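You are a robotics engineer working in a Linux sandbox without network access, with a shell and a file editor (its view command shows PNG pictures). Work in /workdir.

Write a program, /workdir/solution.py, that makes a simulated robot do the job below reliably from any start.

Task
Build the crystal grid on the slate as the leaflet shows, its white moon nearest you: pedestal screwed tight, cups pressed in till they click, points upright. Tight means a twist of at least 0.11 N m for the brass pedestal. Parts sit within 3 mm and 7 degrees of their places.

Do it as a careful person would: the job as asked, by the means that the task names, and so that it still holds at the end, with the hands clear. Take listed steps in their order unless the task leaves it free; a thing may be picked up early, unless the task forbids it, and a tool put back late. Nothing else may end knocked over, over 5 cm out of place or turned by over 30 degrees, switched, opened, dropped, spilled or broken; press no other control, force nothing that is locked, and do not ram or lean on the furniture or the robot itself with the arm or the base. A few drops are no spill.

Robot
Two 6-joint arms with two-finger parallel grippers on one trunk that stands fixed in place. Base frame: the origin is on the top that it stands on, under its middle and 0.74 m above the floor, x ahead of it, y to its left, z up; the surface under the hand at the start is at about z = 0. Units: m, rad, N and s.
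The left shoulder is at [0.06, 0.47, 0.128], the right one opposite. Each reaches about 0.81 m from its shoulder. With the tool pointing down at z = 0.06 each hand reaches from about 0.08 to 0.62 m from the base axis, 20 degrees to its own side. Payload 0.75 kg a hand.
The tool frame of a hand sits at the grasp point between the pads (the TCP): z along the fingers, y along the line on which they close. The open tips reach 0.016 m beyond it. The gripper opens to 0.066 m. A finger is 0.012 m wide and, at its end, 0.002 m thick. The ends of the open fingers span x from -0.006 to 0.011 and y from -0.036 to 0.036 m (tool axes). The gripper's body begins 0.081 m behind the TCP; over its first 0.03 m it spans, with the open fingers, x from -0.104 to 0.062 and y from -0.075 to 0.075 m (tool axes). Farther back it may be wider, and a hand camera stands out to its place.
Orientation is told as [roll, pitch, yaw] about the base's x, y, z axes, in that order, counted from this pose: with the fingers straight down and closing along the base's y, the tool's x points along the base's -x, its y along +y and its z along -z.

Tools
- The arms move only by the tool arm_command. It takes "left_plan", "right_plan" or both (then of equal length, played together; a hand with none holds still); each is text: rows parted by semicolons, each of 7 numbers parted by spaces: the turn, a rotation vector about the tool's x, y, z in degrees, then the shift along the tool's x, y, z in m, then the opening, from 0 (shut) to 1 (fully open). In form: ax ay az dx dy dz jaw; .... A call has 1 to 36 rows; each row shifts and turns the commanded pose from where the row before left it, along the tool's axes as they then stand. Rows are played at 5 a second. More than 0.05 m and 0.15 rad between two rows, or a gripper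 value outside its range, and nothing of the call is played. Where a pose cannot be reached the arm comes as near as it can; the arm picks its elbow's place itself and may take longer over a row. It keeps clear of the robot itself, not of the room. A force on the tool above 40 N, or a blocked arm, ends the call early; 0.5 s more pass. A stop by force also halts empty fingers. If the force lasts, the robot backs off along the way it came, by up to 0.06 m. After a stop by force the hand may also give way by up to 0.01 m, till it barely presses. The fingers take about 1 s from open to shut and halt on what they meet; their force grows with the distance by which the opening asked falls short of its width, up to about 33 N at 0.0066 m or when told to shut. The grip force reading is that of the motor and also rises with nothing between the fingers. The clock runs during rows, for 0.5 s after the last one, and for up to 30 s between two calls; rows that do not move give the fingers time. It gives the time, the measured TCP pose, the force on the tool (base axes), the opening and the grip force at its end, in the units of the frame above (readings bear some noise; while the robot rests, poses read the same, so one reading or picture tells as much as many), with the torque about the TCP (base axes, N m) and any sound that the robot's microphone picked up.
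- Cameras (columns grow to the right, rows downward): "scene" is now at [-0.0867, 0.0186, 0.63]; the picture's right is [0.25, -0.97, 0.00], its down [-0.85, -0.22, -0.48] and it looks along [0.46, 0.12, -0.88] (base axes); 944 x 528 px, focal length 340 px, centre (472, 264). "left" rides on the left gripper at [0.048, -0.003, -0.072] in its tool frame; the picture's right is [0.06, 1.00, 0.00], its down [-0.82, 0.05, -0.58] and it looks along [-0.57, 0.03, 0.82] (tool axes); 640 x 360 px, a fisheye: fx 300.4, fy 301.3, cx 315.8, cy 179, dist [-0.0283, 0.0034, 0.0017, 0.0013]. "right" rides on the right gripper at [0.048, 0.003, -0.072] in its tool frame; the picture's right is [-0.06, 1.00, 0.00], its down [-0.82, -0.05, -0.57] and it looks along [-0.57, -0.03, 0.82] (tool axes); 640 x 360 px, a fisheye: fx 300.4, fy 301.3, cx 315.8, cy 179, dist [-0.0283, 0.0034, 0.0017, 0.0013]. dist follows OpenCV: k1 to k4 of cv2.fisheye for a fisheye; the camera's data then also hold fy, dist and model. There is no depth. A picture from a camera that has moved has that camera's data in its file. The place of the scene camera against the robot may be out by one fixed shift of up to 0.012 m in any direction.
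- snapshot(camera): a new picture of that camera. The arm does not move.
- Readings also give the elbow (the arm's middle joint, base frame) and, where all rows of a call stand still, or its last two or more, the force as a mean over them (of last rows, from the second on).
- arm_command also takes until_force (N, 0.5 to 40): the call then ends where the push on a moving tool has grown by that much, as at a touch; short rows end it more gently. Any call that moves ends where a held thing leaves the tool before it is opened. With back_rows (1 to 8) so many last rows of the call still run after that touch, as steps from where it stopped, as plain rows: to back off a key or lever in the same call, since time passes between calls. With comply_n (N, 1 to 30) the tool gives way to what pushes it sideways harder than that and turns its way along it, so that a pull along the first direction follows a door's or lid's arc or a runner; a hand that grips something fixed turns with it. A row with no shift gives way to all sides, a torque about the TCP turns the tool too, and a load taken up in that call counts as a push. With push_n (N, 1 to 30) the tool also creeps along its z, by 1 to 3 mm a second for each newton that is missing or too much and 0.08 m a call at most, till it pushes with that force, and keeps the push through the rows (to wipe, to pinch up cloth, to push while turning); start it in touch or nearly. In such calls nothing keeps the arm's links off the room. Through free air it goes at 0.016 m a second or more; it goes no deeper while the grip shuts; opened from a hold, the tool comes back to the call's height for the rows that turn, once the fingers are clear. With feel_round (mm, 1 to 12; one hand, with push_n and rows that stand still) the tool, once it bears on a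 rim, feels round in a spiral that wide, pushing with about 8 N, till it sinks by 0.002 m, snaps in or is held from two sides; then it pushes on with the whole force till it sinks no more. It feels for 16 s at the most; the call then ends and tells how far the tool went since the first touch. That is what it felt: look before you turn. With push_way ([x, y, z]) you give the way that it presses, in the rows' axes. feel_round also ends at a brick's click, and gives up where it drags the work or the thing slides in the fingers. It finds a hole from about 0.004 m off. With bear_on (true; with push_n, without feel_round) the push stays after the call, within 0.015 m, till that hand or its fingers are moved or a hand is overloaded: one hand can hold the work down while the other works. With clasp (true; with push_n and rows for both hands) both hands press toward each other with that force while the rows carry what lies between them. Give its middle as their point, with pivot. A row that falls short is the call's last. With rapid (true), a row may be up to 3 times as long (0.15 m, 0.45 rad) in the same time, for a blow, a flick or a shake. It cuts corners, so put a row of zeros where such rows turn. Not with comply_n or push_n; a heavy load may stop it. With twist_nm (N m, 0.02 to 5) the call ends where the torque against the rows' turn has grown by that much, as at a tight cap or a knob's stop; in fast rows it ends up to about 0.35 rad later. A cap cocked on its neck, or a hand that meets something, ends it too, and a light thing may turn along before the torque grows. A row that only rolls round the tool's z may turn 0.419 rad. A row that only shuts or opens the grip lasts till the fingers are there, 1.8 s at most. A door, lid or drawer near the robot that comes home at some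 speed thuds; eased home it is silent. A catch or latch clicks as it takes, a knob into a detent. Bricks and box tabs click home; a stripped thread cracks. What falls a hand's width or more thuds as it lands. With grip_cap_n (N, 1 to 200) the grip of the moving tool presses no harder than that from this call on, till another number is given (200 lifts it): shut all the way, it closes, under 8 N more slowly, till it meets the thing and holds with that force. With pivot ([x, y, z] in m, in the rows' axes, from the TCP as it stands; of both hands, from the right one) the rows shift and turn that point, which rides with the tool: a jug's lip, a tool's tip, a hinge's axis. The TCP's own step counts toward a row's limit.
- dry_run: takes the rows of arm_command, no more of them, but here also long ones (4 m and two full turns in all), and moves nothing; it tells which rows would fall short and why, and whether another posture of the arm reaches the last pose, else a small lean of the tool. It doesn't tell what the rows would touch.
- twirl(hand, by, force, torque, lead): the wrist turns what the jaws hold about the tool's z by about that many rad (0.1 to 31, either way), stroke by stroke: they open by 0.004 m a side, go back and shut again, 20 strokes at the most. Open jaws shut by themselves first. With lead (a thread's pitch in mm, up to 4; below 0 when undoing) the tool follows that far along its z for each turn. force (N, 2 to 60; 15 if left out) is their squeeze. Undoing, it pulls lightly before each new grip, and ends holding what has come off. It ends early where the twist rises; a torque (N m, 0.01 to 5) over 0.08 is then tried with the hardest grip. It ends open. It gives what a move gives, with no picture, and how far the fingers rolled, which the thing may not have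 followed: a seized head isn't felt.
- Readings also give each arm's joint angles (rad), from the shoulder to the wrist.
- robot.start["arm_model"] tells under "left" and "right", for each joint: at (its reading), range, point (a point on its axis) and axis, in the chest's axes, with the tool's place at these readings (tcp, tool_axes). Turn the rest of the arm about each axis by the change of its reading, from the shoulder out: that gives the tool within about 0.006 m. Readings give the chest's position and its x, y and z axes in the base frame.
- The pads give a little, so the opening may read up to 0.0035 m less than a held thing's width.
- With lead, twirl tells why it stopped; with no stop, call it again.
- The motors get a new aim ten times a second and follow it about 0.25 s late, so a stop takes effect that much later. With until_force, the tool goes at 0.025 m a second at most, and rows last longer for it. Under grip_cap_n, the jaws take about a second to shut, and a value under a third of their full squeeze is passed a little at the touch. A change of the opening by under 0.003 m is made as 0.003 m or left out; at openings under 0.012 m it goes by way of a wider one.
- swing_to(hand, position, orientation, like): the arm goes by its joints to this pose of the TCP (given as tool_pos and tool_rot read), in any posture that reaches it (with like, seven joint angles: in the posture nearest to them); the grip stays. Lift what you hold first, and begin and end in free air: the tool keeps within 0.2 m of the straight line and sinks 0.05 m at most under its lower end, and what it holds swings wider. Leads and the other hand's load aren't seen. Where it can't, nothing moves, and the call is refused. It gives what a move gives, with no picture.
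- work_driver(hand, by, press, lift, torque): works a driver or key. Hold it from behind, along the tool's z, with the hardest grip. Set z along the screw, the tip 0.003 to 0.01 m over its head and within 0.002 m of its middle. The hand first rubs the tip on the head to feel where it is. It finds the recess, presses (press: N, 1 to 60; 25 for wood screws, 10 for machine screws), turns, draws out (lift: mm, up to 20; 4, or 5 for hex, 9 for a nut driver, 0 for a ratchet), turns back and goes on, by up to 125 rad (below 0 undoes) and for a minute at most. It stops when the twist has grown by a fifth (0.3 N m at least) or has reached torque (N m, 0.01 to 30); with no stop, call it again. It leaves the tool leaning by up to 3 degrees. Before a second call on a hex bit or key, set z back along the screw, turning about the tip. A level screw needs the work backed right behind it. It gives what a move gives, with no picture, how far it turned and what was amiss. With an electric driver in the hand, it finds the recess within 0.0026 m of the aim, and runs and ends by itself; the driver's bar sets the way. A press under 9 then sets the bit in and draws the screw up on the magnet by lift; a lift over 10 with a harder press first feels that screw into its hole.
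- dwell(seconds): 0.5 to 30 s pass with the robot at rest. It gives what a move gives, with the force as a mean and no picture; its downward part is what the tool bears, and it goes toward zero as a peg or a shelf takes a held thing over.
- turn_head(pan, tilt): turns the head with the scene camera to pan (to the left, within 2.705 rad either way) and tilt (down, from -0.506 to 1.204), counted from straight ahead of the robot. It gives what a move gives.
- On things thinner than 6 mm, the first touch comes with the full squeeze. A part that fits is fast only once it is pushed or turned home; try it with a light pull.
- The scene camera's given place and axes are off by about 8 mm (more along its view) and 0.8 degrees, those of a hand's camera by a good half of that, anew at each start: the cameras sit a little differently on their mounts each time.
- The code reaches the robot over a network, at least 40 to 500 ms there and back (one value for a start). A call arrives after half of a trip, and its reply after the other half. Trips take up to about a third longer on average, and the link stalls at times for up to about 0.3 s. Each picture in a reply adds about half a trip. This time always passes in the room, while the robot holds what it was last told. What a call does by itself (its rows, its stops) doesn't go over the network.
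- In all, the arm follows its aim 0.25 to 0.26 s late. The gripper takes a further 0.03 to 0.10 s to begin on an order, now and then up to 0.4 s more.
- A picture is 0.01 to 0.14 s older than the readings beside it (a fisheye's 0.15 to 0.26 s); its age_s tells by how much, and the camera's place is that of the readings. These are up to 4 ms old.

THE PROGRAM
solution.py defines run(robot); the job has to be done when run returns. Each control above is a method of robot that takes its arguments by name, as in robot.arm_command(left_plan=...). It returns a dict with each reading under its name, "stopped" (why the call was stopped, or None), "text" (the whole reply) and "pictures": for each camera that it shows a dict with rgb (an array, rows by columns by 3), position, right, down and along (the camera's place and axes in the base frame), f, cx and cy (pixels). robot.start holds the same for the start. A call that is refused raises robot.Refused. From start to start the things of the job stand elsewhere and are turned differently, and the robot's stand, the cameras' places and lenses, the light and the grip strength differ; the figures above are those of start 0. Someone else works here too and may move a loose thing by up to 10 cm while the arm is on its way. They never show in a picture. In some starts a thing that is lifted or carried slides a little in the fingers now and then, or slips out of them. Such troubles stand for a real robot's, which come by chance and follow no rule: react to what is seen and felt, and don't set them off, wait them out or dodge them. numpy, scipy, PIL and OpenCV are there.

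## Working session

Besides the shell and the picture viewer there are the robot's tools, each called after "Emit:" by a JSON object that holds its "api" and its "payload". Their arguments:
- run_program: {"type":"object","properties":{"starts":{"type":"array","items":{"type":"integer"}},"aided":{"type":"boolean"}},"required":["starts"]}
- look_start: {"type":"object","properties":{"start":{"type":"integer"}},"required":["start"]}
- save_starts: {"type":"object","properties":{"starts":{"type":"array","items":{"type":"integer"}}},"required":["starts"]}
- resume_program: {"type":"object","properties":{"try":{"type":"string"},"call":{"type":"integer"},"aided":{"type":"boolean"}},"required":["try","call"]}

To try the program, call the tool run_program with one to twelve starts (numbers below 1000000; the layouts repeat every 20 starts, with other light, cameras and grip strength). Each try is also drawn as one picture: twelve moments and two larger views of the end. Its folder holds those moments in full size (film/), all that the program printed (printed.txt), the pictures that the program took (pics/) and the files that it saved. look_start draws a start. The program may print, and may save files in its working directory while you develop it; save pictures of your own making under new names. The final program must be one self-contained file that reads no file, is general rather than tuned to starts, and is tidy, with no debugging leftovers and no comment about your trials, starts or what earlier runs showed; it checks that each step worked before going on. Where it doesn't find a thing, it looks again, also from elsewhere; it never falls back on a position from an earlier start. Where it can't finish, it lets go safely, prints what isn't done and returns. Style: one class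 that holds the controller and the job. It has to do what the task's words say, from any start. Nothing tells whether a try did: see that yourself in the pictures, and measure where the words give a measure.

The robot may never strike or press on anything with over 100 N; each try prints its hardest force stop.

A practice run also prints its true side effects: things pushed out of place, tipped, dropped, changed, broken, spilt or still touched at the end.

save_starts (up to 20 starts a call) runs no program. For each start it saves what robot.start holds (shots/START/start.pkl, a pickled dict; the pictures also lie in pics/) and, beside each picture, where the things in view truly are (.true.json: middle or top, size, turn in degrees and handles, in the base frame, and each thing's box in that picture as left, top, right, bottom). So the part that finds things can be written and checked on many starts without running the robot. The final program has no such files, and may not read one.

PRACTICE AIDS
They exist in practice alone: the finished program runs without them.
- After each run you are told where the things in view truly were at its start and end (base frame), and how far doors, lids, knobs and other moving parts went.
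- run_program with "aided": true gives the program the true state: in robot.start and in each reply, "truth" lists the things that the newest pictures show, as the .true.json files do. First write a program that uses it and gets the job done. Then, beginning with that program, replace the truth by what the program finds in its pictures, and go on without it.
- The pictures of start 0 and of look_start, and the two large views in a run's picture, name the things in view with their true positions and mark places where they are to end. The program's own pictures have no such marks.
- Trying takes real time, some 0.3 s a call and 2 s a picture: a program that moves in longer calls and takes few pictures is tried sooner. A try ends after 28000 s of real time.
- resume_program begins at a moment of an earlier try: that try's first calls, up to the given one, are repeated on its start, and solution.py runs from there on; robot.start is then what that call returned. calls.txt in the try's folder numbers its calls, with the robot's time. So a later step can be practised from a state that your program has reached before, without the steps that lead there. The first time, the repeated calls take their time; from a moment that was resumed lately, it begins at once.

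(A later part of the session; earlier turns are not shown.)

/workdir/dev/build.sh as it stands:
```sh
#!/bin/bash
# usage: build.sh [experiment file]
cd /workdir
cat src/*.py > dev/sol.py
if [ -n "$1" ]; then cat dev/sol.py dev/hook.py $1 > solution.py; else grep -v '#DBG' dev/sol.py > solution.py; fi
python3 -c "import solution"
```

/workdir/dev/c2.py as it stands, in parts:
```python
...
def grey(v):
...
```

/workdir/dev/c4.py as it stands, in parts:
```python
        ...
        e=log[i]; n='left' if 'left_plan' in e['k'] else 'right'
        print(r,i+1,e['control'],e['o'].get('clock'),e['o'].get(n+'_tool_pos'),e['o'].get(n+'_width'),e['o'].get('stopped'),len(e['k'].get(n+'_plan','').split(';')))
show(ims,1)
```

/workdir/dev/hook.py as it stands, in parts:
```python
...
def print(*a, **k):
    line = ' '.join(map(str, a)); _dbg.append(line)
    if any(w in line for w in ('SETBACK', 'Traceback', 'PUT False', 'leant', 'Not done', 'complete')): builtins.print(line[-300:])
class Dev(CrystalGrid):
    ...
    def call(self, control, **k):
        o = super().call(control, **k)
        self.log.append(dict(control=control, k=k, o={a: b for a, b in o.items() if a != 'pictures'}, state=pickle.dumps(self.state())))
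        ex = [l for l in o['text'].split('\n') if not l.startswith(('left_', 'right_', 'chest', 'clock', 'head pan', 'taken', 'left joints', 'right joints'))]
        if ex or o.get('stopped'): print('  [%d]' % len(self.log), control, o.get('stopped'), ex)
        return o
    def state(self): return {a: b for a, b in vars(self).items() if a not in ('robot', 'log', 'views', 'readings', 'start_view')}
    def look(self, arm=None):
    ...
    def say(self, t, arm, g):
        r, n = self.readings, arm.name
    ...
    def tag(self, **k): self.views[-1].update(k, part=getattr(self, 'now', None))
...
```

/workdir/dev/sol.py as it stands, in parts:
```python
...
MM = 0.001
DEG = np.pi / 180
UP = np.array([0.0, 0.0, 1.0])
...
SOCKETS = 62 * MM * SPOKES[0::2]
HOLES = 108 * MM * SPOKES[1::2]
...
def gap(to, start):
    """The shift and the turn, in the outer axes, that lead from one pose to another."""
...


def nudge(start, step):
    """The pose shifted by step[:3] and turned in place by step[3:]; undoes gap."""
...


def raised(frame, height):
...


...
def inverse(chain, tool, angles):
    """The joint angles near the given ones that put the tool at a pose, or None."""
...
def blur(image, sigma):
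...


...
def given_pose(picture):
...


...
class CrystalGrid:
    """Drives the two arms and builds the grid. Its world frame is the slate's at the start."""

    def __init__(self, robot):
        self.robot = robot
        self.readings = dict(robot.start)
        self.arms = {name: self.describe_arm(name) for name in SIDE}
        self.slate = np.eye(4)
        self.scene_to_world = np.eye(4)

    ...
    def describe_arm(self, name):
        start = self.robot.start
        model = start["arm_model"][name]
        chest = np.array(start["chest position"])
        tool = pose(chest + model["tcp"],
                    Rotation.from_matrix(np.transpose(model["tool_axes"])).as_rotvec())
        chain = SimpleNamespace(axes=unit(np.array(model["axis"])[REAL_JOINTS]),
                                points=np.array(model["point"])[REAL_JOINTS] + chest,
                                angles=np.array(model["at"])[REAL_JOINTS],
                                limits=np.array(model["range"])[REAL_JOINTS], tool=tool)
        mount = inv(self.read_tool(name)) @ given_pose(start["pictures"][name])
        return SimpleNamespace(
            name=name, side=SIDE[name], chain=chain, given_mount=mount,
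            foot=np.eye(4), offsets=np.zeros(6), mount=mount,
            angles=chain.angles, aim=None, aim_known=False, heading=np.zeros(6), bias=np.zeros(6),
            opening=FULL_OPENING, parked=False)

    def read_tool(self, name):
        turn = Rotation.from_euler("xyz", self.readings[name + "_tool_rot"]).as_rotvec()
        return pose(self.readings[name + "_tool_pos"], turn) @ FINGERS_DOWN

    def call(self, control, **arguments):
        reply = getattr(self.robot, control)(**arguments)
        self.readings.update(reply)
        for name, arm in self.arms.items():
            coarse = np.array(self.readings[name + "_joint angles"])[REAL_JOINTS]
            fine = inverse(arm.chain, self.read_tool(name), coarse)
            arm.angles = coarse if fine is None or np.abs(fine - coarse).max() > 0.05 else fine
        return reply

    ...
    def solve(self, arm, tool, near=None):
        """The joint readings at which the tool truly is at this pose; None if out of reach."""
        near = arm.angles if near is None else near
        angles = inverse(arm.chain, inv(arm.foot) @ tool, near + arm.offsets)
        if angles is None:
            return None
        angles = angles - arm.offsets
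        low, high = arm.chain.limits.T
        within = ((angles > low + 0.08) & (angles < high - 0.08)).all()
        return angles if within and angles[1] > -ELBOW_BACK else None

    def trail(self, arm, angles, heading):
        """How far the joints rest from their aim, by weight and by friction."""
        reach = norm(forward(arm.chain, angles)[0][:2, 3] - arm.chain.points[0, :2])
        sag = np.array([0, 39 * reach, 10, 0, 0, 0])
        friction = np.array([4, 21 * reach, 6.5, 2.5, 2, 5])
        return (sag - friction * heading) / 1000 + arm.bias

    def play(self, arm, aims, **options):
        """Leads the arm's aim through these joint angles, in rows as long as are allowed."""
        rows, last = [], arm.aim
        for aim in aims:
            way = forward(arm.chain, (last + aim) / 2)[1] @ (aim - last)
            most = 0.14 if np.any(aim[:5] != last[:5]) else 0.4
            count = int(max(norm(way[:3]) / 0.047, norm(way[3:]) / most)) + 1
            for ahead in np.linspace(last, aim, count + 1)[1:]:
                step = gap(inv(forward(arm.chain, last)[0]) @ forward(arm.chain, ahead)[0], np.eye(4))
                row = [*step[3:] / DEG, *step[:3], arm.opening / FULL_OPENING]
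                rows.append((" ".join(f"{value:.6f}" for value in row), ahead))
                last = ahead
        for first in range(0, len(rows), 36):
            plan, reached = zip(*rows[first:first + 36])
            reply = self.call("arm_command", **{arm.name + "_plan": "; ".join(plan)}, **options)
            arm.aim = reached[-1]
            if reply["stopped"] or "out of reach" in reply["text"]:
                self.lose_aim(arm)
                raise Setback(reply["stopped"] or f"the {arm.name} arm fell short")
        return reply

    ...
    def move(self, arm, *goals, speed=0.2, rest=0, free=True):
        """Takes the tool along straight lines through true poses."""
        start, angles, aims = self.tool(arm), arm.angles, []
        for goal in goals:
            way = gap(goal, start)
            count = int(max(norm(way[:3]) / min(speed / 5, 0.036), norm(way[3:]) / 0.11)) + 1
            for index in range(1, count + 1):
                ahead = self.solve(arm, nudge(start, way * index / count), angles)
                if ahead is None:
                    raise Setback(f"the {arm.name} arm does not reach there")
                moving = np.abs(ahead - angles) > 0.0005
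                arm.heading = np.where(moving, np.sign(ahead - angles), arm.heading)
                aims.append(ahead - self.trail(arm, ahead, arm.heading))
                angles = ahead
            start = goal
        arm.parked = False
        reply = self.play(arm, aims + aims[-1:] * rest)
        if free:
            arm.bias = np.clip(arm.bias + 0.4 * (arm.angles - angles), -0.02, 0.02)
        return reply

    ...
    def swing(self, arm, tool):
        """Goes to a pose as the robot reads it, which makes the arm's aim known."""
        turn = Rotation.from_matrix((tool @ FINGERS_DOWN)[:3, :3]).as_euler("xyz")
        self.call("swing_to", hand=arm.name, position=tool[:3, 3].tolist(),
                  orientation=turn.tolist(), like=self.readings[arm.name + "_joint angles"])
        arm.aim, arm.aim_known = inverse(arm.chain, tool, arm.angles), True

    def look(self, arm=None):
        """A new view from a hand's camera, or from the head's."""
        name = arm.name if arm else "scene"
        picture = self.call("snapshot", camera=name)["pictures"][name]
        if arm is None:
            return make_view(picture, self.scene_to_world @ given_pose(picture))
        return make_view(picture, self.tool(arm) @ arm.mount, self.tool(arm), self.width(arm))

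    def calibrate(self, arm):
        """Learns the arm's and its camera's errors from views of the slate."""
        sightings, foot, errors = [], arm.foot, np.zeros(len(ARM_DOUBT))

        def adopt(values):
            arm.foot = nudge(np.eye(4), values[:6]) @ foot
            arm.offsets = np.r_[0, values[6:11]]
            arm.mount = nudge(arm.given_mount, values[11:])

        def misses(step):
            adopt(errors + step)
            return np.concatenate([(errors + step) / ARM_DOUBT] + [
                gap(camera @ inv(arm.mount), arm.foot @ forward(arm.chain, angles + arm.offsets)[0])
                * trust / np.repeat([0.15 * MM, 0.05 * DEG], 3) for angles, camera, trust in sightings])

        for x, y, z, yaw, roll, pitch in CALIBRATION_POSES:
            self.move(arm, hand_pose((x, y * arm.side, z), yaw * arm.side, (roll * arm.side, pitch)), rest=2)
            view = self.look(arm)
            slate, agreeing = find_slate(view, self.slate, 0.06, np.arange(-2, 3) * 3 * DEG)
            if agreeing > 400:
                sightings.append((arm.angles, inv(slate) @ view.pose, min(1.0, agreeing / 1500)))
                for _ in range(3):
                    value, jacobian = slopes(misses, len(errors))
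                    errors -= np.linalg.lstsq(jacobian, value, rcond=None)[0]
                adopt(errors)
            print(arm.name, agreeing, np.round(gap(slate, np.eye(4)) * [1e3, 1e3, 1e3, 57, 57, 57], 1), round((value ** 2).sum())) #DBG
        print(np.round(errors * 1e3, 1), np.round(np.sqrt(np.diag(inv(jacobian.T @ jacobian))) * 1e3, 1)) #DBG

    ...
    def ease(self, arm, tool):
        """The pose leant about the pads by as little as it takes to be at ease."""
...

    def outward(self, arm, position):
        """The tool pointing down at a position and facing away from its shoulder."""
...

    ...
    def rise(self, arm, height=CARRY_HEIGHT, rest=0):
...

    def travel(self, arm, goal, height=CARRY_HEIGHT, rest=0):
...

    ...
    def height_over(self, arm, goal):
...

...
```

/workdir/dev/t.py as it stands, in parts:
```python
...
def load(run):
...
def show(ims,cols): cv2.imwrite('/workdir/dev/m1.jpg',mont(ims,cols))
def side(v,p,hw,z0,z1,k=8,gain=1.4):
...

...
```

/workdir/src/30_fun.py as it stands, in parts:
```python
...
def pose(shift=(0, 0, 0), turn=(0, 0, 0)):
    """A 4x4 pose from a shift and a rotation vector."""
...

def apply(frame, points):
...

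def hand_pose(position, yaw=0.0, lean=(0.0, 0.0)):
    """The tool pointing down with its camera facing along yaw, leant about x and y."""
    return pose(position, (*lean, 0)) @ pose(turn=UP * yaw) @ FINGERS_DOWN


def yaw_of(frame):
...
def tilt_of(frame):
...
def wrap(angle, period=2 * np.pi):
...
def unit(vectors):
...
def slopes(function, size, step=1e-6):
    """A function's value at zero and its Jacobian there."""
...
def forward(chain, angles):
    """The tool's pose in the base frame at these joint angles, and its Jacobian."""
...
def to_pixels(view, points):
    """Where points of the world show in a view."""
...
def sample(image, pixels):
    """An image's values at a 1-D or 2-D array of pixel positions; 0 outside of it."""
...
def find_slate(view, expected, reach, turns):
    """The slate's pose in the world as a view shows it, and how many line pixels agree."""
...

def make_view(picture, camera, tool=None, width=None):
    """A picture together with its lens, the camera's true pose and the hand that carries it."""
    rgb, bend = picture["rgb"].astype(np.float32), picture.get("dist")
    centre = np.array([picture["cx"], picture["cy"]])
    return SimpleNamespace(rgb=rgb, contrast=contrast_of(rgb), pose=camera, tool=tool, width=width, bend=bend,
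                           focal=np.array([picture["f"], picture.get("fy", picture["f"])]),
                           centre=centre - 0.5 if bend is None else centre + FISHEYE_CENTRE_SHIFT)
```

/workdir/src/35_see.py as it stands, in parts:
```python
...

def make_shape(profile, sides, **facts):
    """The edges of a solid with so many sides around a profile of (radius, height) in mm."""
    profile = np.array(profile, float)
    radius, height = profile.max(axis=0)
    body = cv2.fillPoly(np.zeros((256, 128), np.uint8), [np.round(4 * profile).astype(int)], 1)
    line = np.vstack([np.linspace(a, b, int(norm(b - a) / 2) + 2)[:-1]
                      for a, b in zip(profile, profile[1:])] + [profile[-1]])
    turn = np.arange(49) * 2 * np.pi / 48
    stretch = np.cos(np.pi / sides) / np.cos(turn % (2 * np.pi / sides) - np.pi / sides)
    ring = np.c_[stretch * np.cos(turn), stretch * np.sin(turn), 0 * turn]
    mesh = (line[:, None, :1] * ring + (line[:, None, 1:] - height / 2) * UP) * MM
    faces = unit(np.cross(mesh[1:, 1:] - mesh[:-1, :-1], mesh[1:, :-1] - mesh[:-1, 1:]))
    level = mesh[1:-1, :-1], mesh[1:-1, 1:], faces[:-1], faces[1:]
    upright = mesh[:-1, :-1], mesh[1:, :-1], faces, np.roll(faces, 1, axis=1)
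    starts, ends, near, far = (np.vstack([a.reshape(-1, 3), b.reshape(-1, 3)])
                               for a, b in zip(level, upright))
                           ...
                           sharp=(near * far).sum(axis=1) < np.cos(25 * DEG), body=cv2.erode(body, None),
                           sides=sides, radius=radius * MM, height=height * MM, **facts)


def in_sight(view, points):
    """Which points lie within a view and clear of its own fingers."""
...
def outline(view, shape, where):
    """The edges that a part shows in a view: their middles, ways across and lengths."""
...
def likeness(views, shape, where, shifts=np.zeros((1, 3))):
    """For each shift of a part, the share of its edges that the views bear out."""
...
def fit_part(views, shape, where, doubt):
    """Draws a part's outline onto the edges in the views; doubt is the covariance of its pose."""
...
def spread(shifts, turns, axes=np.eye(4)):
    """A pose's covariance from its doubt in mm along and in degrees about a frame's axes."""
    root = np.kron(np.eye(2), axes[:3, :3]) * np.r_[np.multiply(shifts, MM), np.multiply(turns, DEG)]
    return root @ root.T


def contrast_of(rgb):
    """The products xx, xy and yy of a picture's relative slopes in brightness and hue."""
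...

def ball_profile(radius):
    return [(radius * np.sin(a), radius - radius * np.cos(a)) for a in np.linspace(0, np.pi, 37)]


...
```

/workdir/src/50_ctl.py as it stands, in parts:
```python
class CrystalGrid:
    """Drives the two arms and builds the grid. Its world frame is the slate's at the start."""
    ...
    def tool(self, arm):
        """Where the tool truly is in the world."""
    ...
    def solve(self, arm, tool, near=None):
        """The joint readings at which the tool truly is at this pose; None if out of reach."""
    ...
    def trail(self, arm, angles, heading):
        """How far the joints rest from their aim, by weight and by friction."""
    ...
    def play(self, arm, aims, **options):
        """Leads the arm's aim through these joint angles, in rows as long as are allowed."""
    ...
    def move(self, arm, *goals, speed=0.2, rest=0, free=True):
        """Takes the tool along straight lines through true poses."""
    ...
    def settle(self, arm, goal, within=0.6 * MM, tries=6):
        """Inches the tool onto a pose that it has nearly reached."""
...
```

```bash
cd /workdir/dev && ls ../runs/014_start9/pics | sed -n '20,24p'; cat > c9.py <<'E'
from c2 import *
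import json,glob
np.set_printoptions(precision=1,formatter={'float':lambda x:'%5.1f'%x})
for r in (1,9):
  log,V=load(f'014_start{r}')
  S=[pickle.loads(e['state']) for e in log]
  F=sorted(f for f in glob.glob(f'../runs/014_start{r}/pics/*_left.json') if 'true' not in f)
  VV=[v for v in V if v.name=='left']; print(len(F),len(VV))
  F=F[len(F)-len(VV):] if len(F)>=len(VV) else F[1:]
  for f,v in list(zip(F,VV))[16:26]:
    d=json.load(open(f)); a=S[v.call-1]['arms']['left']
    if r==1 and v is VV[16]: print(d)
    q=inverse(a.chain,given_pose(d)@inv(a.given_mount),a.angles)
    print(v.call,getattr(v,'what',0),(q-a.angles)*1e3,''.join('-0+'[int(h)+1] for h in a.heading),d.get('age_s'))
E
python3 c9.py
```

```text
020_left.png
023_left.json
023_left.png
026_left.json
026_left.png
52 51
{'position': [0.2108, 0.2291, 0.1404], 'right': [0.8138, 0.5811, -0.0062], 'down': [0.474, -0.6574, 0.5859], 'along': [0.3364, -0.4797, -0.8103], 'f': 300.4, 'cx': 315.8, 'cy': 179.0, 'fy': 301.3, 'dist': [-0.0283, 0.0034, 0.0017, 0.0013], 'model': 'fisheye', 'age_s': 0.212}
196 near [  1.1  -0.4   0.4   0.2   0.4   1.4] -+++-- 0.212
204 held [ -0.0   0.7  -0.5  -0.5   0.8   0.1] -+++-- 0.219
218 put [  0.5  -0.4   0.8  -0.8  -0.1  -0.5] ---++- 0.207
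220 far [  1.8  -0.1   0.4  -1.2   0.2   1.6] +-++-+ 0.221
222 near [  0.5  -0.1   0.6   0.4  -0.0  -0.7] +++--- 0.218
229 held [  0.3   0.4  -0.2  -1.5   0.6   0.9] -++--- 0.211
244 put [  0.5   0.1  -0.3  -0.4   0.7   1.0] +--+++ 0.224
246 far [  0.8  -0.0  -0.3  -0.6   0.7   0.1] +-+--+ 0.223
248 near [  1.5  -0.6   0.6  -1.7  -0.4   2.5] -+++-+ 0.226
256 held [  1.2  -0.1   1.6  -1.5  -1.0   1.9] +++--+ 0.22
52 51
193 near [ -0.8  -0.9   1.2   0.6   1.1  -3.0] -+++-- 0.185
201 held [  0.3  -0.9   0.6  -1.5   1.7   0.1] ++++-+ 0.185
212 put [ -0.5  -1.1   1.3  -0.2  -0.3  -1.0] +--++- 0.183
214 far [ -0.2  -1.5   1.2  -0.1   0.3  -1.6] +-++-+ 0.169
216 near [  0.4   0.2   0.5  -0.7   0.6  -0.1] -++--- 0.18
223 held [ -0.3  -0.4   0.3  -0.0   1.9  -1.0] -+++-- 0.175
235 put [ -0.1  -1.0  -0.5  -0.7   1.1  -0.8] ---++- 0.173
237 far [  0.1  -0.4   0.5   0.1   0.4  -1.3] +-++-+ 0.184
239 near [ -0.5   0.2   0.1   0.2   0.7  -1.2] -+++-+ 0.159
248 held [ -0.1   0.6   0.3  -0.2   1.4   0.0] -+++-- 0.175
```

```bash
cd /workdir && cat > dev/e9.py <<'E'
RESUME = ('014_start9', 39)
def move2(self, arm, *goals, speed=0.2, rest=0, free=True):
    start, angles, aims = self.tool(arm), arm.angles, []
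    for goal in goals:
        way = gap(goal, start)
        count = int(max(norm(way[:3]) / min(speed / 5, 0.036), norm(way[3:]) / 0.11)) + 1
        for index in range(1, count + 1):
            ahead = self.solve(arm, nudge(start, way * index / count), angles)
            arm.heading = np.clip((ahead - angles) * count / self.soft, -1, 1)
            aims.append(ahead - self.trail(arm, ahead, arm.heading))
            angles = ahead
        start = goal
    arm.parked = False
    aims += aims[-1:] * rest
    if self.neutral:
        aims += aims[-1:] * (2 - rest) + [angles - self.trail(arm, angles, 0)]
    reply = self.play(arm, aims)
    if free:
        arm.bias = np.clip(arm.bias + self.gain * (arm.angles - angles), -0.02, 0.02)
    return reply
def settle2(self, arm, goal, within=0.6 * MM, tries=6):
    for _ in range(tries):
        miss = gap(goal, self.tool(arm))
        if norm(miss[:2]) < within and abs(miss[2]) < within + MM and norm(miss[3:]) < DEG: return
        self.move(arm, goal, speed=0.05)
def experiment(j):
    L = j.arms['left']; old = CrystalGrid.move, CrystalGrid.settle
    for name, soft, neutral, gain in (('A', 0, 0, 0), ('B', 0.0015, 0, 0.4), ('C', 0.0015, 1, 0.4), ('D', 0.004, 0, 0.4), ('E', 0.004, 1, 0.4)):
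        CrystalGrid.move, CrystalGrid.settle = (move2, settle2) if soft else old
        j.soft, j.neutral, j.gain = soft, neutral, gain; out = []
        for p in list(SOCKETS[[3, 1, 4, 2, 0]]) + list(HOLES[[2, 5, 1, 3, 0]]):
            g = j.ease(L, j.outward(L, p + UP * 0.035)); j.travel(L, g)
            j.move(L, raised(g, 25 * MM), rest=2); j.move(L, raised(g, 14.5 * MM), speed=0.05)
            e0 = norm(gap(j.tool(L), g)[:2]) * 1e3
            n = len(j.log); j.settle(L, raised(g, 14 * MM)); o = [e0, len(j.log) - n, norm(gap(j.tool(L), g)[:2]) * 1e3]
            for k in range(3):
                j.move(L, raised(g, j.height_over(L, g) - 4 * MM), speed=0.015, free=False); o.append(norm(gap(j.tool(L), g)[:2]) * 1e3)
            out.append(o + [j.height_over(L, g) * 1e3]); j.rise(L)
        builtins.print(name, ['%.2f' % a for a in np.mean(out, 0)], np.max(out, 0))
E
dev/build.sh dev/e9.py
```

```text
(no output)
```

Emit:
{"api": "resume_program", "payload": {"try": "014_start9", "call": 39, "aided": true}}

```text
start 9: the program ran to its end; ended at 987 s after 550 calls; force stops 0; side effects: none; picture: runs/015_start9/film.png
truly, at the start (base frame, m): amethyst ball middle [0.323, -0.23, 0.036], turned 90.0 degrees; red stone ball middle [0.176, -0.265, 0.03], turned 90.0 degrees; milky quartz point middle [0.118, 0.34, 0.039], turned 98.0 degrees; orange stone ball middle [0.176, 0.265, 0.03], turned 90.0 degrees; pink calcite point middle [0.183, 0.34, 0.039], turned 115.0 degrees; yellow stone ball middle [0.108, -0.265, 0.03], turned 90.0 degrees; milky quartz point middle [0.248, 0.34, 0.039], turned 132.0 degrees; green stone ball middle [0.108, 0.265, 0.03], turned 90.0 degrees; pink calcite point middle [0.118, -0.34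, 0.039], turned 149.0 degrees; teal stone ball middle [0.244, -0.265, 0.03], turned 90.0 degrees; milky quartz point middle [0.183, -0.34, 0.039], turned 166.0 degrees; blue stone ball middle [0.244, 0.265, 0.03], turned 90.0 degrees; pink calcite point middle [0.248, -0.34, 0.039], turned -177.0 degrees; brass pedestal middle [0.323, 0.23, 0.037], turned 90.0 degrees; brass cup middle [0.118, 0.195, 0.025], turned 90.0 degrees; brass cup middle [0.178, 0.195, 0.025], turned 90.0 degrees
truly, at the end (base frame, m): amethyst ball middle [0.323, -0.23, 0.036], turned 90.0 degrees; red stone ball middle [0.176, -0.265, 0.03], turned 90.0 degrees; milky quartz point middle [0.118, 0.34, 0.039], turned 98.0 degrees; orange stone ball middle [0.176, 0.265, 0.03], turned 90.0 degrees; pink calcite point middle [0.183, 0.34, 0.039], turned 115.0 degrees; yellow stone ball middle [0.108, -0.265, 0.03], turned 90.0 degrees; milky quartz point middle [0.248, 0.34, 0.039], turned 132.0 degrees; green stone ball middle [0.108, 0.265, 0.03], turned 90.0 degrees; pink calcite point middle [0.118, -0.34, 0.039], turned 149.0 degrees; teal stone ball middle [0.244, -0.265, 0.03], turned 90.0 degrees; milky quartz point middle [0.183, -0.34, 0.039], turned 166.0 degrees; blue stone ball middle [0.244, 0.265, 0.03], turned 90.0 degrees; pink calcite point middle [0.248, -0.34, 0.039], turned -177.0 degrees; brass pedestal middle [0.323, 0.23, 0.037], turned 90.0 degrees; brass cup middle [0.118, 0.195, 0.025], turned 90.0 degrees; brass cup middle [0.178, 0.195, 0.025], turned 90.0 degrees
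A ['0.93', '4.10', '0.59', '1.49', '1.34', '1.60', '4.15'] [ 1.7  6.   1.1  2.5  2.6  3.2 11.7]
B ['1.63', '2.60', '0.39', '0.81', '0.87', '1.05', '2.35'] [2.8 6.  0.7 1.4 1.9 2.5 7.2]
C ['1.00', '2.40', '0.60', '0.78', '0.73', '1.13', '1.29'] [1.8 6.  1.4 1.5 1.5 1.6 5.8]
D ['1.45', '2.70', '0.38', '0.97', '0.88', '0.85', '4.59'] [2.2 5.  0.6 2.  1.7 1.8 8.5]
E ['1.62', '3.20', '0.54', '0.98', '0.91', '1.14', '2.24'] [3.4 6.  0.8 1.8 1.7 2.2 9.4]
```

```bash
cd /workdir/dev && cp -r ../src src_v1 && cat > c10.py <<'E'
from c2 import *
ims=[]
for r in (0,3,7,9,16,1):
    log,V=load(f'014_start{r}')
    v=[v for v in V if v.name=='scene'][1]
    h=cv2.cvtColor(blur(v.rgb,.8)/grey(v)[0],cv2.COLOR_RGB2HSV)
    m=1/(1+((h[...,1]/.18)**6+((h[...,2]-2.2)/.95)**6))
    ims.append(cv2.resize((m*255).astype(np.uint8),None,fx=.55,fy=.55,interpolation=cv2.INTER_AREA))
show(ims,3)
S=pickle.loads(log[50]['state'])
for a in S['arms'].values(): print(a.chain.limits.T,a.chain.axes[0],a.chain.points*1e3,a.chain.tool[:3,3]*1e3,a.chain.angles)
E
python3 c10.py
```

```text
[[-3.05 -1.82  0.03 -3.05 -1.83 -3.05]
 [ 3.05  1.22  3.11  3.05  2.2   3.05]] [ 0.  0. -1.] [[ 59.8 470.1  79.9]
 [ 59.8 470.1 127.9]
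 [199.9 260.  300.4]
 [302.1 106.9 378.8]
 [353.1  30.3 417.9]
 [351.6  32.5 313.2]] [350.3  34.4 218.2] [0.98 0.78 0.39 0.   2.   0.97]
[[-3.05 -1.82  0.03 -3.05 -1.83 -3.05]
 [ 3.05  1.22  3.11  3.05  2.2   3.05]] [0. 0. 1.] [[  59.8 -469.9   79.9]
 [  59.8 -469.9  127.9]
 [  94.7 -442.7  430.6]
 [ 249.  -322.8  473.1]
 [ 326.1 -262.8  494.3]
 [ 324.6 -264.   389.6]] [ 323.3 -265.1  294.6] [ 0.66 -0.05  1.41 -0.    1.8   0.66]
```

View /workdir/dev/m1.jpg

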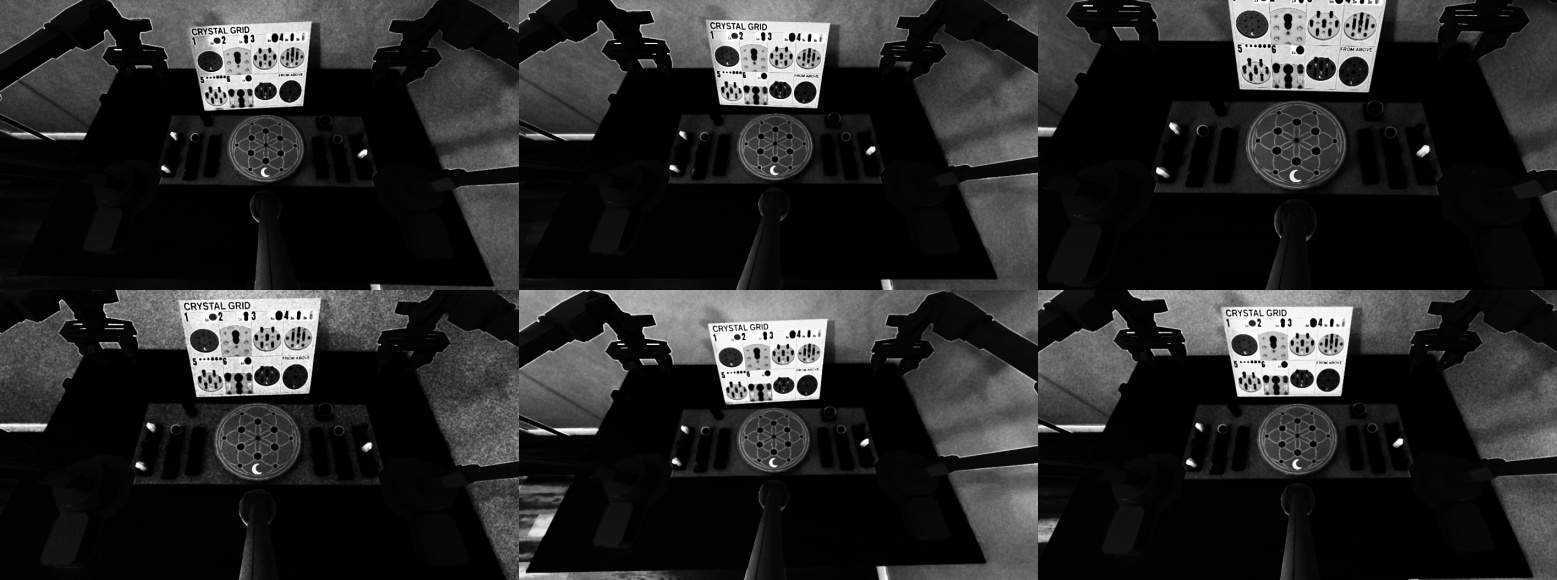

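```bash
cd /workdir && cat > src/10_geom.py <<'E'
"""Builds the crystal grid on the slate, as the leaflet shows it.

Each arm first learns its errors from the slate's golden pattern. The head finds the parts by their
colours; the hands then measure each part by its edges: where it stands, how it lies in the fingers
and how it sits in the end. A part that has fallen over is turned upright by passing it from one
hand to the other.
"""

import itertools
from types import SimpleNamespace

import cv2
import numpy as np
from numpy.linalg import inv, norm
from scipy.optimize import linear_sum_assignment
from scipy.spatial import cKDTree
from scipy.spatial.transform import Rotation

MM = 0.001
DEG = np.pi / 180
AHEAD, LEFT, UP = np.eye(3)

E
cat > src/20_const.py <<'E'
# The robot.
SIDE = {"left": 1, "right": -1}
FINGERS_DOWN = np.diag([-1.0, 1.0, -1.0, 1.0])
FULL_OPENING = 66 * MM
FINGER_TIPS = 16 * MM
PADS = np.array([1.5, 0, 8]) * MM
REAL_JOINTS = [0, 1, 3, 4, 5, 6]
JOINT_STIFFNESS = np.array([43.0, 265.0, 227.0, 78.0, 37.0, 10.4])
SHOULDER_BACK = 0.47
FISHEYE_CENTRE_SHIFT = np.array([1.25, 0.8])
# How far an arm's foot (6), its last five joints and its camera's seat (6) may be off.
ARM_DOUBT = np.array([0.03, 0.03, 0.02, 0.015, 0.015, 0.03, 0.02, 0.02, 0.06, 0.06, 0.06,
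                      0.005, 0.005, 0.005, 0.008, 0.008, 0.008])

# The slate: its frame lies in the middle of its top, with x pointing away from the moon.
SLATE_RADIUS = 140 * MM
TABLE_LEVEL, MAT_LEVEL = -25 * MM, -16 * MM
SPOKES = np.array([[np.cos(a), np.sin(a), 0.0] for a in np.arange(12) * 30 * DEG])
SOCKETS = 62 * MM * SPOKES[0::2]
HOLES = 108 * MM * SPOKES[1::2]
MOON = -105 * MM * AHEAD + np.vstack([radius * MM * SPOKES for radius in (7, 14, 22)])
GOLD_CIRCLES = np.array([(0, 0, radius * MM) for radius in (61.75, 123.8, 133.8)]
                        + [(x, y, radius * MM) for x, y, _ in SOCKETS for radius in (61.75, 14.2)]
                        + [(x, y, 7.7 * MM) for x, y, _ in HOLES])

# Each colour's range of hue, saturation and brightness, with the slate's grey as the unit.
COLOURS = {"brass": [(33, 44), (0.6, 1.1), (0.4, 2.2)],
           "pink": [(-30, 8), (0.3, 0.58), (1.05, 3.0)],
           "white": [(-999, 999), (-0.19, 0.19), (1.22, 3.0)],
           "red": [(-3, 15), (0.5, 0.95), (0.7, 2.2)],
           "orange": [(15, 30), (0.6, 1.0), (1.0, 2.9)],
           "yellow": [(40, 52), (0.55, 1.0), (1.25, 2.9)],
           "green": [(85, 147), (0.25, 0.75), (0.5, 2.1)],
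           "teal": [(150, 200), (0.28, 0.8), (0.5, 2.1)],
           "blue": [(215, 255), (0.28, 0.85), (0.5, 2.1)],
           "purple": [(258, 305), (0.27, 0.75), (0.45, 2.1)]}

# Seeing.
FAINT_EDGE = 0.008
GOOD_LIKENESS = 0.42
FAIR_LIKENESS = 0.3

# Poses of the left hand; the right one takes their mirror images.
PARKING = np.array([0.34, 0.36, 0.22])
# x, y, z, yaw and lean about x and y over the slate.
CALIBRATION_POSES = [(0.0, 0.08, 0.09, -1.5, 0.25, 0.2), (-0.06, 0.03, 0.07, -0.7, -0.25, -0.2),
                     (-0.04, -0.03, 0.08, 0.5, -0.15, 0.1), (0.03, 0.0, 0.08, 0.0, 0.0, 0.3),
                     (-0.04, 0.04, 0.07, 0.1, 0.25, -0.15), (0.04, 0.05, 0.09, -1.9, -0.25, 0.1),
                     (-0.06, 0.2, 0.13, -1.0, 0.15, -0.1), (0.05, 0.22, 0.14, -1.7, -0.1, 0.0)]

E
python3 - <<'E'
s=open('/workdir/src/30_fun.py').read()
i=s.index('def make_view')
s=s[:i]+'''def make_view(picture, camera, **facts):
    """A picture together with its lens and the camera's true pose."""
    rgb, bend = picture["rgb"].astype(np.float32), picture.get("dist")
    centre = np.array([picture["cx"], picture["cy"]])
    return SimpleNamespace(rgb=rgb, contrast=contrast_of(rgb), pose=camera, bend=bend,
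                           focal=np.array([picture["f"], picture.get("fy", picture["f"])]),
                           centre=centre - 0.5 if bend is None else centre + FISHEYE_CENTRE_SHIFT,
                           **facts)


def slate_grey(view):
    """The colour in which a view shows the bare slate."""
    points = np.vstack([radius * MM * SPOKES for radius in (30, 40, 88, 95, 117)])
    return np.median(sample(view.rgb, to_pixels(view, points))[in_sight(view, points)], axis=0)
'''
s=s.replace('''def hand_pose(''','''def drawn_back(tool, distance, aside=0.0):
    return tool @ pose((0, aside, -distance))


def grid(step, *reaches):
    """Evenly spaced points that reach so far to either side along x, y and z."""
    counts = np.round(np.divide(reaches, step)).astype(int)
    return step * (np.argwhere(np.ones(2 * counts + 1)) - counts)


def hand_pose(''')
open('/workdir/src/30_fun.py','w').write(s)
s=open('/workdir/src/35_see.py').read()
i=s.index('def ball_profile')
s=s[:i]+'''def colour_match(view, colour):
    """How well each pixel of a view has a colour, from 0 to 1."""
    low, high = np.float32(COLOURS[colour]).T
    off = cv2.cvtColor(blur(view.rgb, 0.8) / view.grey, cv2.COLOR_RGB2HSV) - (low + high) / 2
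    off[..., 0] = wrap(off[..., 0], 360)
    return 1 / (1 + ((2 * off / (high - low)) ** 12).sum(axis=2))


def cover(views, shape, where, shifts=np.zeros((1, 3))):
    """For each shift of a part, the mean of the views' tint within its outline."""
    tints = []
    for view in views:
        points = apply(where, shape.skin)
        cell = view.focal * shape.radius / 4 / norm(where[:3, 3] - view.pose[:3, 3])
        cells = np.round(to_pixels(view, points) / cell) @ (1, 1000)
        points = points[np.unique(cells, return_index=True)[1]]
        tints.append(sample(view.tint, to_pixels(view, points + shifts[:, None])))
    return np.hstack(tints).mean(axis=1)


def best_shifts(measure, views, shape, poses, shifts, count):
    """Gives each pose the shift that a measure rates best, and keeps so many of the best."""
    scores = np.array([measure(views, shape, where, shifts) for where in poses])
    ranking = np.argsort(-scores.max(axis=1))[:count]
    return [pose(shifts[scores[index].argmax()]) @ poses[index] for index in ranking]


def search_part(views, shape, poses, shifts, doubt, count=2):
    """The pose, near one of these, whose edges the views bear out best, and its likeness."""
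    fits = [fit_part(views, shape, where, doubt)
            for where in best_shifts(likeness, views, shape, poses, shifts, count)]
    return max(((where, likeness(views, shape, where)[0]) for where in fits), key=lambda fit: fit[1])


def spins(shape, where):
    """The pose turned about the part's axis in the ways that look different."""
    return [where @ pose(turn=UP * angle * DEG) for angle in np.arange(0, 360 / shape.sides, 7.5)]


def search_fallen_part(views, shape, position):
    """The pose and the likeness of a part that lies in any way near a position."""
    ways = [(0, 0)] if shape.rolls else [
        (tilt, heading) for tilt in np.arange(0, 181, 15) * DEG
        for heading in np.linspace(0, 2 * np.pi, int(22 * np.sin(tilt)) + 1, endpoint=False)]
    turns = [pose(turn=UP * heading) @ pose(turn=AHEAD * tilt) for tilt, heading in ways]
    rough, = best_shifts(cover, views, shape, [pose(position) @ turn for turn in turns[::8]],
                         grid(5 * MM, 25 * MM, 25 * MM, 30 * MM), 1)
    poses = best_shifts(cover, views, shape, [pose(rough[:3, 3]) @ turn for turn in turns],
                        grid(3 * MM, 9 * MM, 9 * MM, 9 * MM), 40)
    poses = [spun for where in poses for spun in spins(shape, where)[::2]]
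    return search_part(views, shape, poses, grid(1.3 * MM, 4 * MM, 4 * MM, 4 * MM), spread(3, 8), 10)


def find_leaflet(view):
    """Points of the sheet that leans behind the slate; none where there is no such sheet."""
    table = grid(2 * MM, 0.1, 0.4, 0) + (SLATE_RADIUS + 0.1, 0, TABLE_LEVEL)
    pixels = to_pixels(view, table)[:, None].reshape(101, -1, 2)
    paper = table[sample(colour_match(view, "white"), pixels).ravel() > 0.5]
    if len(paper) < 2000:
        return np.zeros((0, 3))
    foot = paper[paper[:, 0] < np.percentile(paper[:, 0], 25)]
    right, left = np.percentile(foot[:, 1], [1, 99])
    sheet = grid(8 * MM, 0, (left - right) / 2, 0.15) + UP * 0.15
    return apply(pose((np.percentile(foot[:, 0], 4), (left + right) / 2, TABLE_LEVEL), LEFT * 0.45), sheet)


def ball_profile(radius):
    return [(radius * np.sin(a), radius - radius * np.cos(a)) for a in np.linspace(0, np.pi, 37)]


# In mm. top and waist: where the pads take a part along and across its axis, counted from its
# middle, and its width there. rack: the level on which it waits. stored and seated: the level of
# its middle there and on the slate. entry: how far it goes down into its seat.
PEDESTAL = make_shape("pedestal", [(0, 0), (14, 0), (14, 11.5), (8, 16), (8, 37), (16.8, 43),
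                                   (16.8, 55), (14, 55), (14, 46), (0, 46)],
                      top=(16, 34), waist=(-2, 16), rack=-16, stored=11, seated=27.5, entry=10)
CUP = make_shape("cup", [(0, 0), (4, 0), (4, 10), (11.85, 10), (11.85, 24), (9.5, 24), (9.5, 18), (0, 18)],
                 top=(8.5, 24), waist=(5, 24), rack=-3, stored=-0.7, seated=2, entry=10)
POINT = make_shape("point", [(0, 0), (11.55, 0), (11.55, 42), (1.2, 56), (0, 56)], sides=6,
                   top=(4, 20), waist=(-18, 20), rack=-3, stored=13.5, seated=16.5, entry=11.5)
BALL = make_shape("ball", ball_profile(14.6), rolls=True,
                  top=(-1, 30), waist=(0, 30), rack=-9, stored=4.5, seated=25.6, entry=3)
AMETHYST = make_shape("amethyst", ball_profile(21.9), rolls=True,
                      top=(-3, 44), waist=(0, 44), rack=-9, stored=10.5, seated=72, entry=5)

# The leaflet's steps: the kind of part, its colours and their places.
STEPS = [(PEDESTAL, ["brass"], [0 * UP]),
         (CUP, ["brass"] * 6, HOLES),
         (POINT, ["pink", "white"] * 3, SOCKETS),
         (BALL, ["yellow", "orange", "red", "blue", "teal", "green"], HOLES),
         (AMETHYST, ["purple"], [0 * UP])]


class Setback(Exception):
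    """A step did not work out."""

'''
s=s.replace('def make_shape(profile, sides, **facts):','def make_shape(name, profile, sides=48, rolls=False, **measures):')
s=s.replace('''sides=sides, radius=radius * MM, height=height * MM, **facts)''','''skin=np.random.default_rng(0).permutation(mesh[:, :-1].reshape(-1, 3)),
                           name=name, sides=sides, rolls=rolls, radius=radius * MM, height=height * MM,
                           **{key: np.multiply(value, MM) for key, value in measures.items()})''')
s=s.replace("np.r_[np.multiply(shifts, MM), np.multiply(turns, DEG)]","np.r_[np.full(3, MM) * shifts, np.full(3, DEG) * turns]")
open('/workdir/src/35_see.py','w').write(s)
E
```

```text
(no output)
```

```bash
cd /workdir && cat > src/40_hand.py <<'E'

# ---------------------------------------------------------------- the hand

def hand_balls(opening):
    """Balls (x, y, z, radius) that fill the gripper, in the tool's frame."""
    balls = [(x, y, -96, 20) for x in range(-90, 51, 20) for y in range(-60, 61, 20)]
    balls += [(52, y, -82, 22) for y in (-10, 10)]
    for back in np.r_[1:20:3, 24:97:6]:
        radius = 1.2 + 0.12 * max(back - 10, 0)
        balls += [(x, side * (opening / MM / 2 + radius), FINGER_TIPS / MM - back, radius)
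                  for x in np.linspace(-5, 5 + 0.25 * back, 5) for side in (-1, 1)]
    return np.array(balls) * MM


def crowding(gaps):
    """What it costs to come as near to things as that."""
    return 0.01 * (np.maximum(4 - gaps / MM, 0) ** 2).sum()


def pitch_of(held):
    """The angle between the fingers and the axis of a part that they hold."""
    return tilt_of(FINGERS_DOWN @ held)


def ways_to_hold(shape, pitches, depths=(0,)):
    """Poses of a part in the tool's frame that have it squarely between the pads."""
    rolls = np.arange(0, 360, 30 if shape is POINT else 15) * DEG
    return [pose(PADS + UP * depth, LEFT * pitch) @ FINGERS_DOWN
            @ pose(-UP * (shape.top if abs(pitch) < 45 * DEG else shape.waist)[0], UP * roll)
            for pitch, roll, depth in itertools.product(pitches, rolls, depths)]


def awkwardness(shape, held):
    """What it costs to hold a part so: askew, by two edges, or with the very tips."""
    askew = np.interp(pitch_of(held) / DEG, (0, 20, 40, 70, 85, 110), (0, 0.5, 5, 5, 1.5, 0.7))
    by_edges = shape is POINT and np.sin(3 * np.arctan2(held[1, 0], held[1, 1])) ** 2
    along = (shape.top if pitch_of(held) < 45 * DEG else shape.waist)[0]
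    return askew * (not shape.rolls) + by_edges + 0.25 * norm(apply(held, UP * along) - PADS) / MM


def tools_at(position, point=PADS):
    """Tool poses, turned and leant in many ways, that have a point of theirs at a position."""
    return [hand_pose(position, yaw * DEG) @ pose(turn=LEFT * lean * DEG) @ pose(-point)
            for yaw in range(0, 360, 15) for lean in range(-36, 37, 6)]

E
cat > src/50_ctl.py <<'E'

class CrystalGrid:
    """Drives the two arms and builds the grid. Its world frame is the slate's at the start."""

    def __init__(self, robot):
        self.robot = robot
        self.readings = dict(robot.start)
        self.clicks = 0
        self.arms = {name: self.describe_arm(name) for name in SIDE}
        self.head = SimpleNamespace(foot=np.eye(4), grey=None)
        self.slate = np.eye(4)
        self.leaflet = self.fixtures = np.zeros((0, 3))
        self.chance = np.random.default_rng(0)
        self.parts = [SimpleNamespace(name=f"{colour} {shape.name}", shape=shape, colour=colour,
                                      seat=pose(place + UP * shape.seated), where=None,
                                      strayed=False, fixed=False, done=False, setbacks=0)
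                      for shape, colours, places in STEPS for colour, place in zip(colours, places)]

    # ------------------------------------------------------------ the controller

    def describe_arm(self, name):
        start = self.robot.start
        model = start["arm_model"][name]
        chest = np.array(start["chest position"])
        tool = pose(chest + model["tcp"],
                    Rotation.from_matrix(np.transpose(model["tool_axes"])).as_rotvec())
        chain = SimpleNamespace(axes=unit(np.array(model["axis"])[REAL_JOINTS]),
                                points=np.array(model["point"])[REAL_JOINTS] + chest,
                                angles=np.array(model["at"])[REAL_JOINTS],
                                limits=np.array(model["range"])[REAL_JOINTS], tool=tool)
        mount = inv(self.read_tool(name)) @ given_pose(start["pictures"][name])
        return SimpleNamespace(
            name=name, side=SIDE[name], chain=chain, given_mount=mount,
            foot=np.eye(4), offsets=np.zeros(6), mount=mount, grey=None,
            angles=chain.angles, aim=None, aim_known=False, heading=np.zeros(6), bias=np.zeros(6),
            opening=FULL_OPENING, parked=False, part=None, held=None)

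    def read_tool(self, name):
        turn = Rotation.from_euler("xyz", self.readings[name + "_tool_rot"]).as_rotvec()
        return pose(self.readings[name + "_tool_pos"], turn) @ FINGERS_DOWN

    def call(self, control, **arguments):
        try:
            reply = getattr(self.robot, control)(**arguments)
        except self.robot.Refused as refusal:
            raise Setback(f"{control} was refused: {refusal}") from refusal
        self.readings.update(reply)
        self.clicks += any(line.startswith("heard") and ("snap" in line or "click" in line)
                           for line in reply["text"].splitlines())
        for name, arm in self.arms.items():
            coarse = np.array(self.readings[name + "_joint angles"])[REAL_JOINTS]
            fine = inverse(arm.chain, self.read_tool(name), coarse)
            arm.angles = coarse if fine is None or np.abs(fine - coarse).max() > 0.05 else fine
        return reply

    def check(self, arm, reply):
        """Makes sure that a move ran to its end, and that nothing has left the fingers."""
        trouble = reply["stopped"]
        if trouble or "out of reach" in reply["text"]:
            arm.aim, arm.aim_known = arm.angles - self.trail(arm, arm.angles, 0), False
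            trouble = trouble or f"the {arm.name} arm fell short"
        for hand in self.arms.values():
            if hand.part and self.width(hand) < 10 * MM:
                trouble = f"it slipped out of the {hand.name} hand"
                self.lose(hand.part)
                hand.part = None
        if trouble:
            raise Setback(trouble)

    def tool(self, arm, angles=None):
        """Where the tool truly is in the world, now or at other joint readings."""
        return arm.foot @ forward(arm.chain, (arm.angles if angles is None else angles) + arm.offsets)[0]

    def width(self, arm):
        return self.readings[arm.name + "_width"]

    def bears_down(self, arm):
        return self.readings[arm.name + "_force"][2] > 8

    def other(self, arm):
        return next(other for other in self.arms.values() if other is not arm)

    def solve(self, arm, tool, near):
        """The joint readings at which the tool truly is at this pose; None if out of reach."""
        angles = inverse(arm.chain, inv(arm.foot) @ tool, near + arm.offsets)
        if angles is None:
            return None
        angles = angles - arm.offsets
        low, high = arm.chain.limits.T
        within = ((angles > low + 0.08) & (angles < high - 0.08)).all()
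        return angles if within and angles[1] > -SHOULDER_BACK else None

    def posture(self, arm, tool, wrist=1.5):
        """Joint readings for a pose with the arm neither stretched nor folded far back, or None."""
        facing = wrap(self.bearing(arm, tool) - self.bearing(arm, arm.foot @ arm.chain.tool))
        first = arm.chain.angles[0] + arm.chain.axes[0, 2] * facing
        angles = self.solve(arm, tool, np.array([first, 0.2, 1.6, 0, wrist, 0]))
        at_ease = (angles is not None and angles[1] > 0.1 - SHOULDER_BACK and angles[2] > 0.6
                   and abs(angles[4]) > 0.3 and abs(angles[5]) < 2.85)
        return angles if at_ease else None

    def bearing(self, arm, where):
        """The direction from an arm's shoulder to a pose."""
        way = where[:3, 3] - apply(arm.foot, arm.chain.points[0])
        return np.arctan2(way[1], way[0])

    def trail(self, arm, angles, heading):
        """How far the joints rest from their aim, by weight and by friction."""
        reach = norm(forward(arm.chain, angles)[0][:2, 3] - arm.chain.points[0, :2])
        sag = np.array([0, 40 * reach, 10, 0, 0, 0])
        friction = np.array([4, 22 * reach, 7, 1.5, 2, 4.5])
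        return (sag - friction * heading) / 1000 + arm.bias

    def play(self, arm, aims):
        """Leads the arm's aim through these joint angles, in rows as long as are allowed."""
        rows, last = [], arm.aim
        for aim in aims:
            way = forward(arm.chain, (last + aim) / 2)[1] @ (aim - last)
            most = 0.14 if np.any(aim[:5] != last[:5]) else 0.4
            count = int(max(norm(way[:3]) / 0.047, norm(way[3:]) / most)) + 1
            for ahead in np.linspace(last, aim, count + 1)[1:]:
                step = gap(inv(forward(arm.chain, last)[0]) @ forward(arm.chain, ahead)[0], np.eye(4))
                row = [*step[3:] / DEG, *step[:3], arm.opening / FULL_OPENING]
                rows.append((" ".join(f"{value:.6f}" for value in row), ahead))
                last = ahead
        arm.parked = False
        for first in range(0, len(rows), 36):
            plan, reached = zip(*rows[first:first + 36])
            reply = self.call("arm_command", **{arm.name + "_plan": "; ".join(plan)})
            arm.aim = reached[-1]
            self.check(arm, reply)

    def move(self, arm, *goals, speed=0.2, rest=0, free=True):
        """Takes the tool along straight lines through true poses."""
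        start, angles, aims = self.tool(arm), arm.angles, []
        for goal in goals:
            way = gap(goal, start)
            count = int(max(norm(way[:3]) / min(speed / 5, 0.036), norm(way[3:]) / 0.11)) + 1
            for index in range(1, count + 1):
                ahead = self.solve(arm, nudge(start, way * index / count), angles)
                if ahead is None:
                    raise Setback(f"the {arm.name} arm does not reach there")
                arm.heading = np.clip((ahead - angles) * count / 0.002, -1, 1)
                aims.append(ahead - self.trail(arm, ahead, arm.heading))
                angles = ahead
            start = goal
        self.play(arm, aims + aims[-1:] * rest)
        if free and not self.bears_down(arm):
            arm.bias = np.clip(arm.bias + 0.4 * (arm.angles - angles), -0.02, 0.02)

    def settle(self, arm, goal, within=0.6 * MM):
        """Inches the tool onto a pose that it has nearly reached, unless it meets something."""
        for _ in range(6):
            miss = gap(inv(goal) @ self.tool(arm), np.eye(4))
            there = norm(miss[:2]) < within and abs(miss[2]) < within + MM and norm(miss[3:]) < DEG
            if there or self.bears_down(arm):
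                return
            self.move(arm, goal, speed=0.05)

    def press(self, arm, goal, *forces):
        """Aims beyond a pose so that the soft joints push down there with these forces, one a row."""
        angles = inverse(arm.chain, inv(arm.foot) @ goal, arm.angles + arm.offsets) - arm.offsets
        lever = UP @ arm.foot[:3, :3] @ forward(arm.chain, angles + arm.offsets)[1][:3]
        rest = angles - self.trail(arm, angles, arm.heading)
        self.play(arm, [rest - lever * force / JOINT_STIFFNESS for force in forces])

    def grip(self, arm, opening):
        arm.opening = min(opening, FULL_OPENING)
        self.play(arm, [arm.aim])

    def swing(self, arm, angles):
        """Goes to a posture by the joints, which also makes the arm's aim known."""
        aim = angles - self.trail(arm, angles, 0)
        tool = forward(arm.chain, aim)[0]
        turn = Rotation.from_matrix((tool @ FINGERS_DOWN)[:3, :3]).as_euler("xyz")
        reply = self.call("swing_to", hand=arm.name, position=tool[:3, 3].tolist(),
                          orientation=turn.tolist(), like=np.insert(aim, 2, 0).tolist())
        arm.aim, arm.aim_known, arm.parked = aim, True, False
        self.check(arm, reply)

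    def look(self, arm=None):
        """A new view from a hand's camera, or from the head's."""
        name = arm.name if arm else "scene"
        picture = self.call("snapshot", camera=name)["pictures"][name]
        if arm is None:
            return make_view(picture, self.head.foot @ given_pose(picture), grey=self.head.grey, tool=None)
        tool = self.tool(arm)
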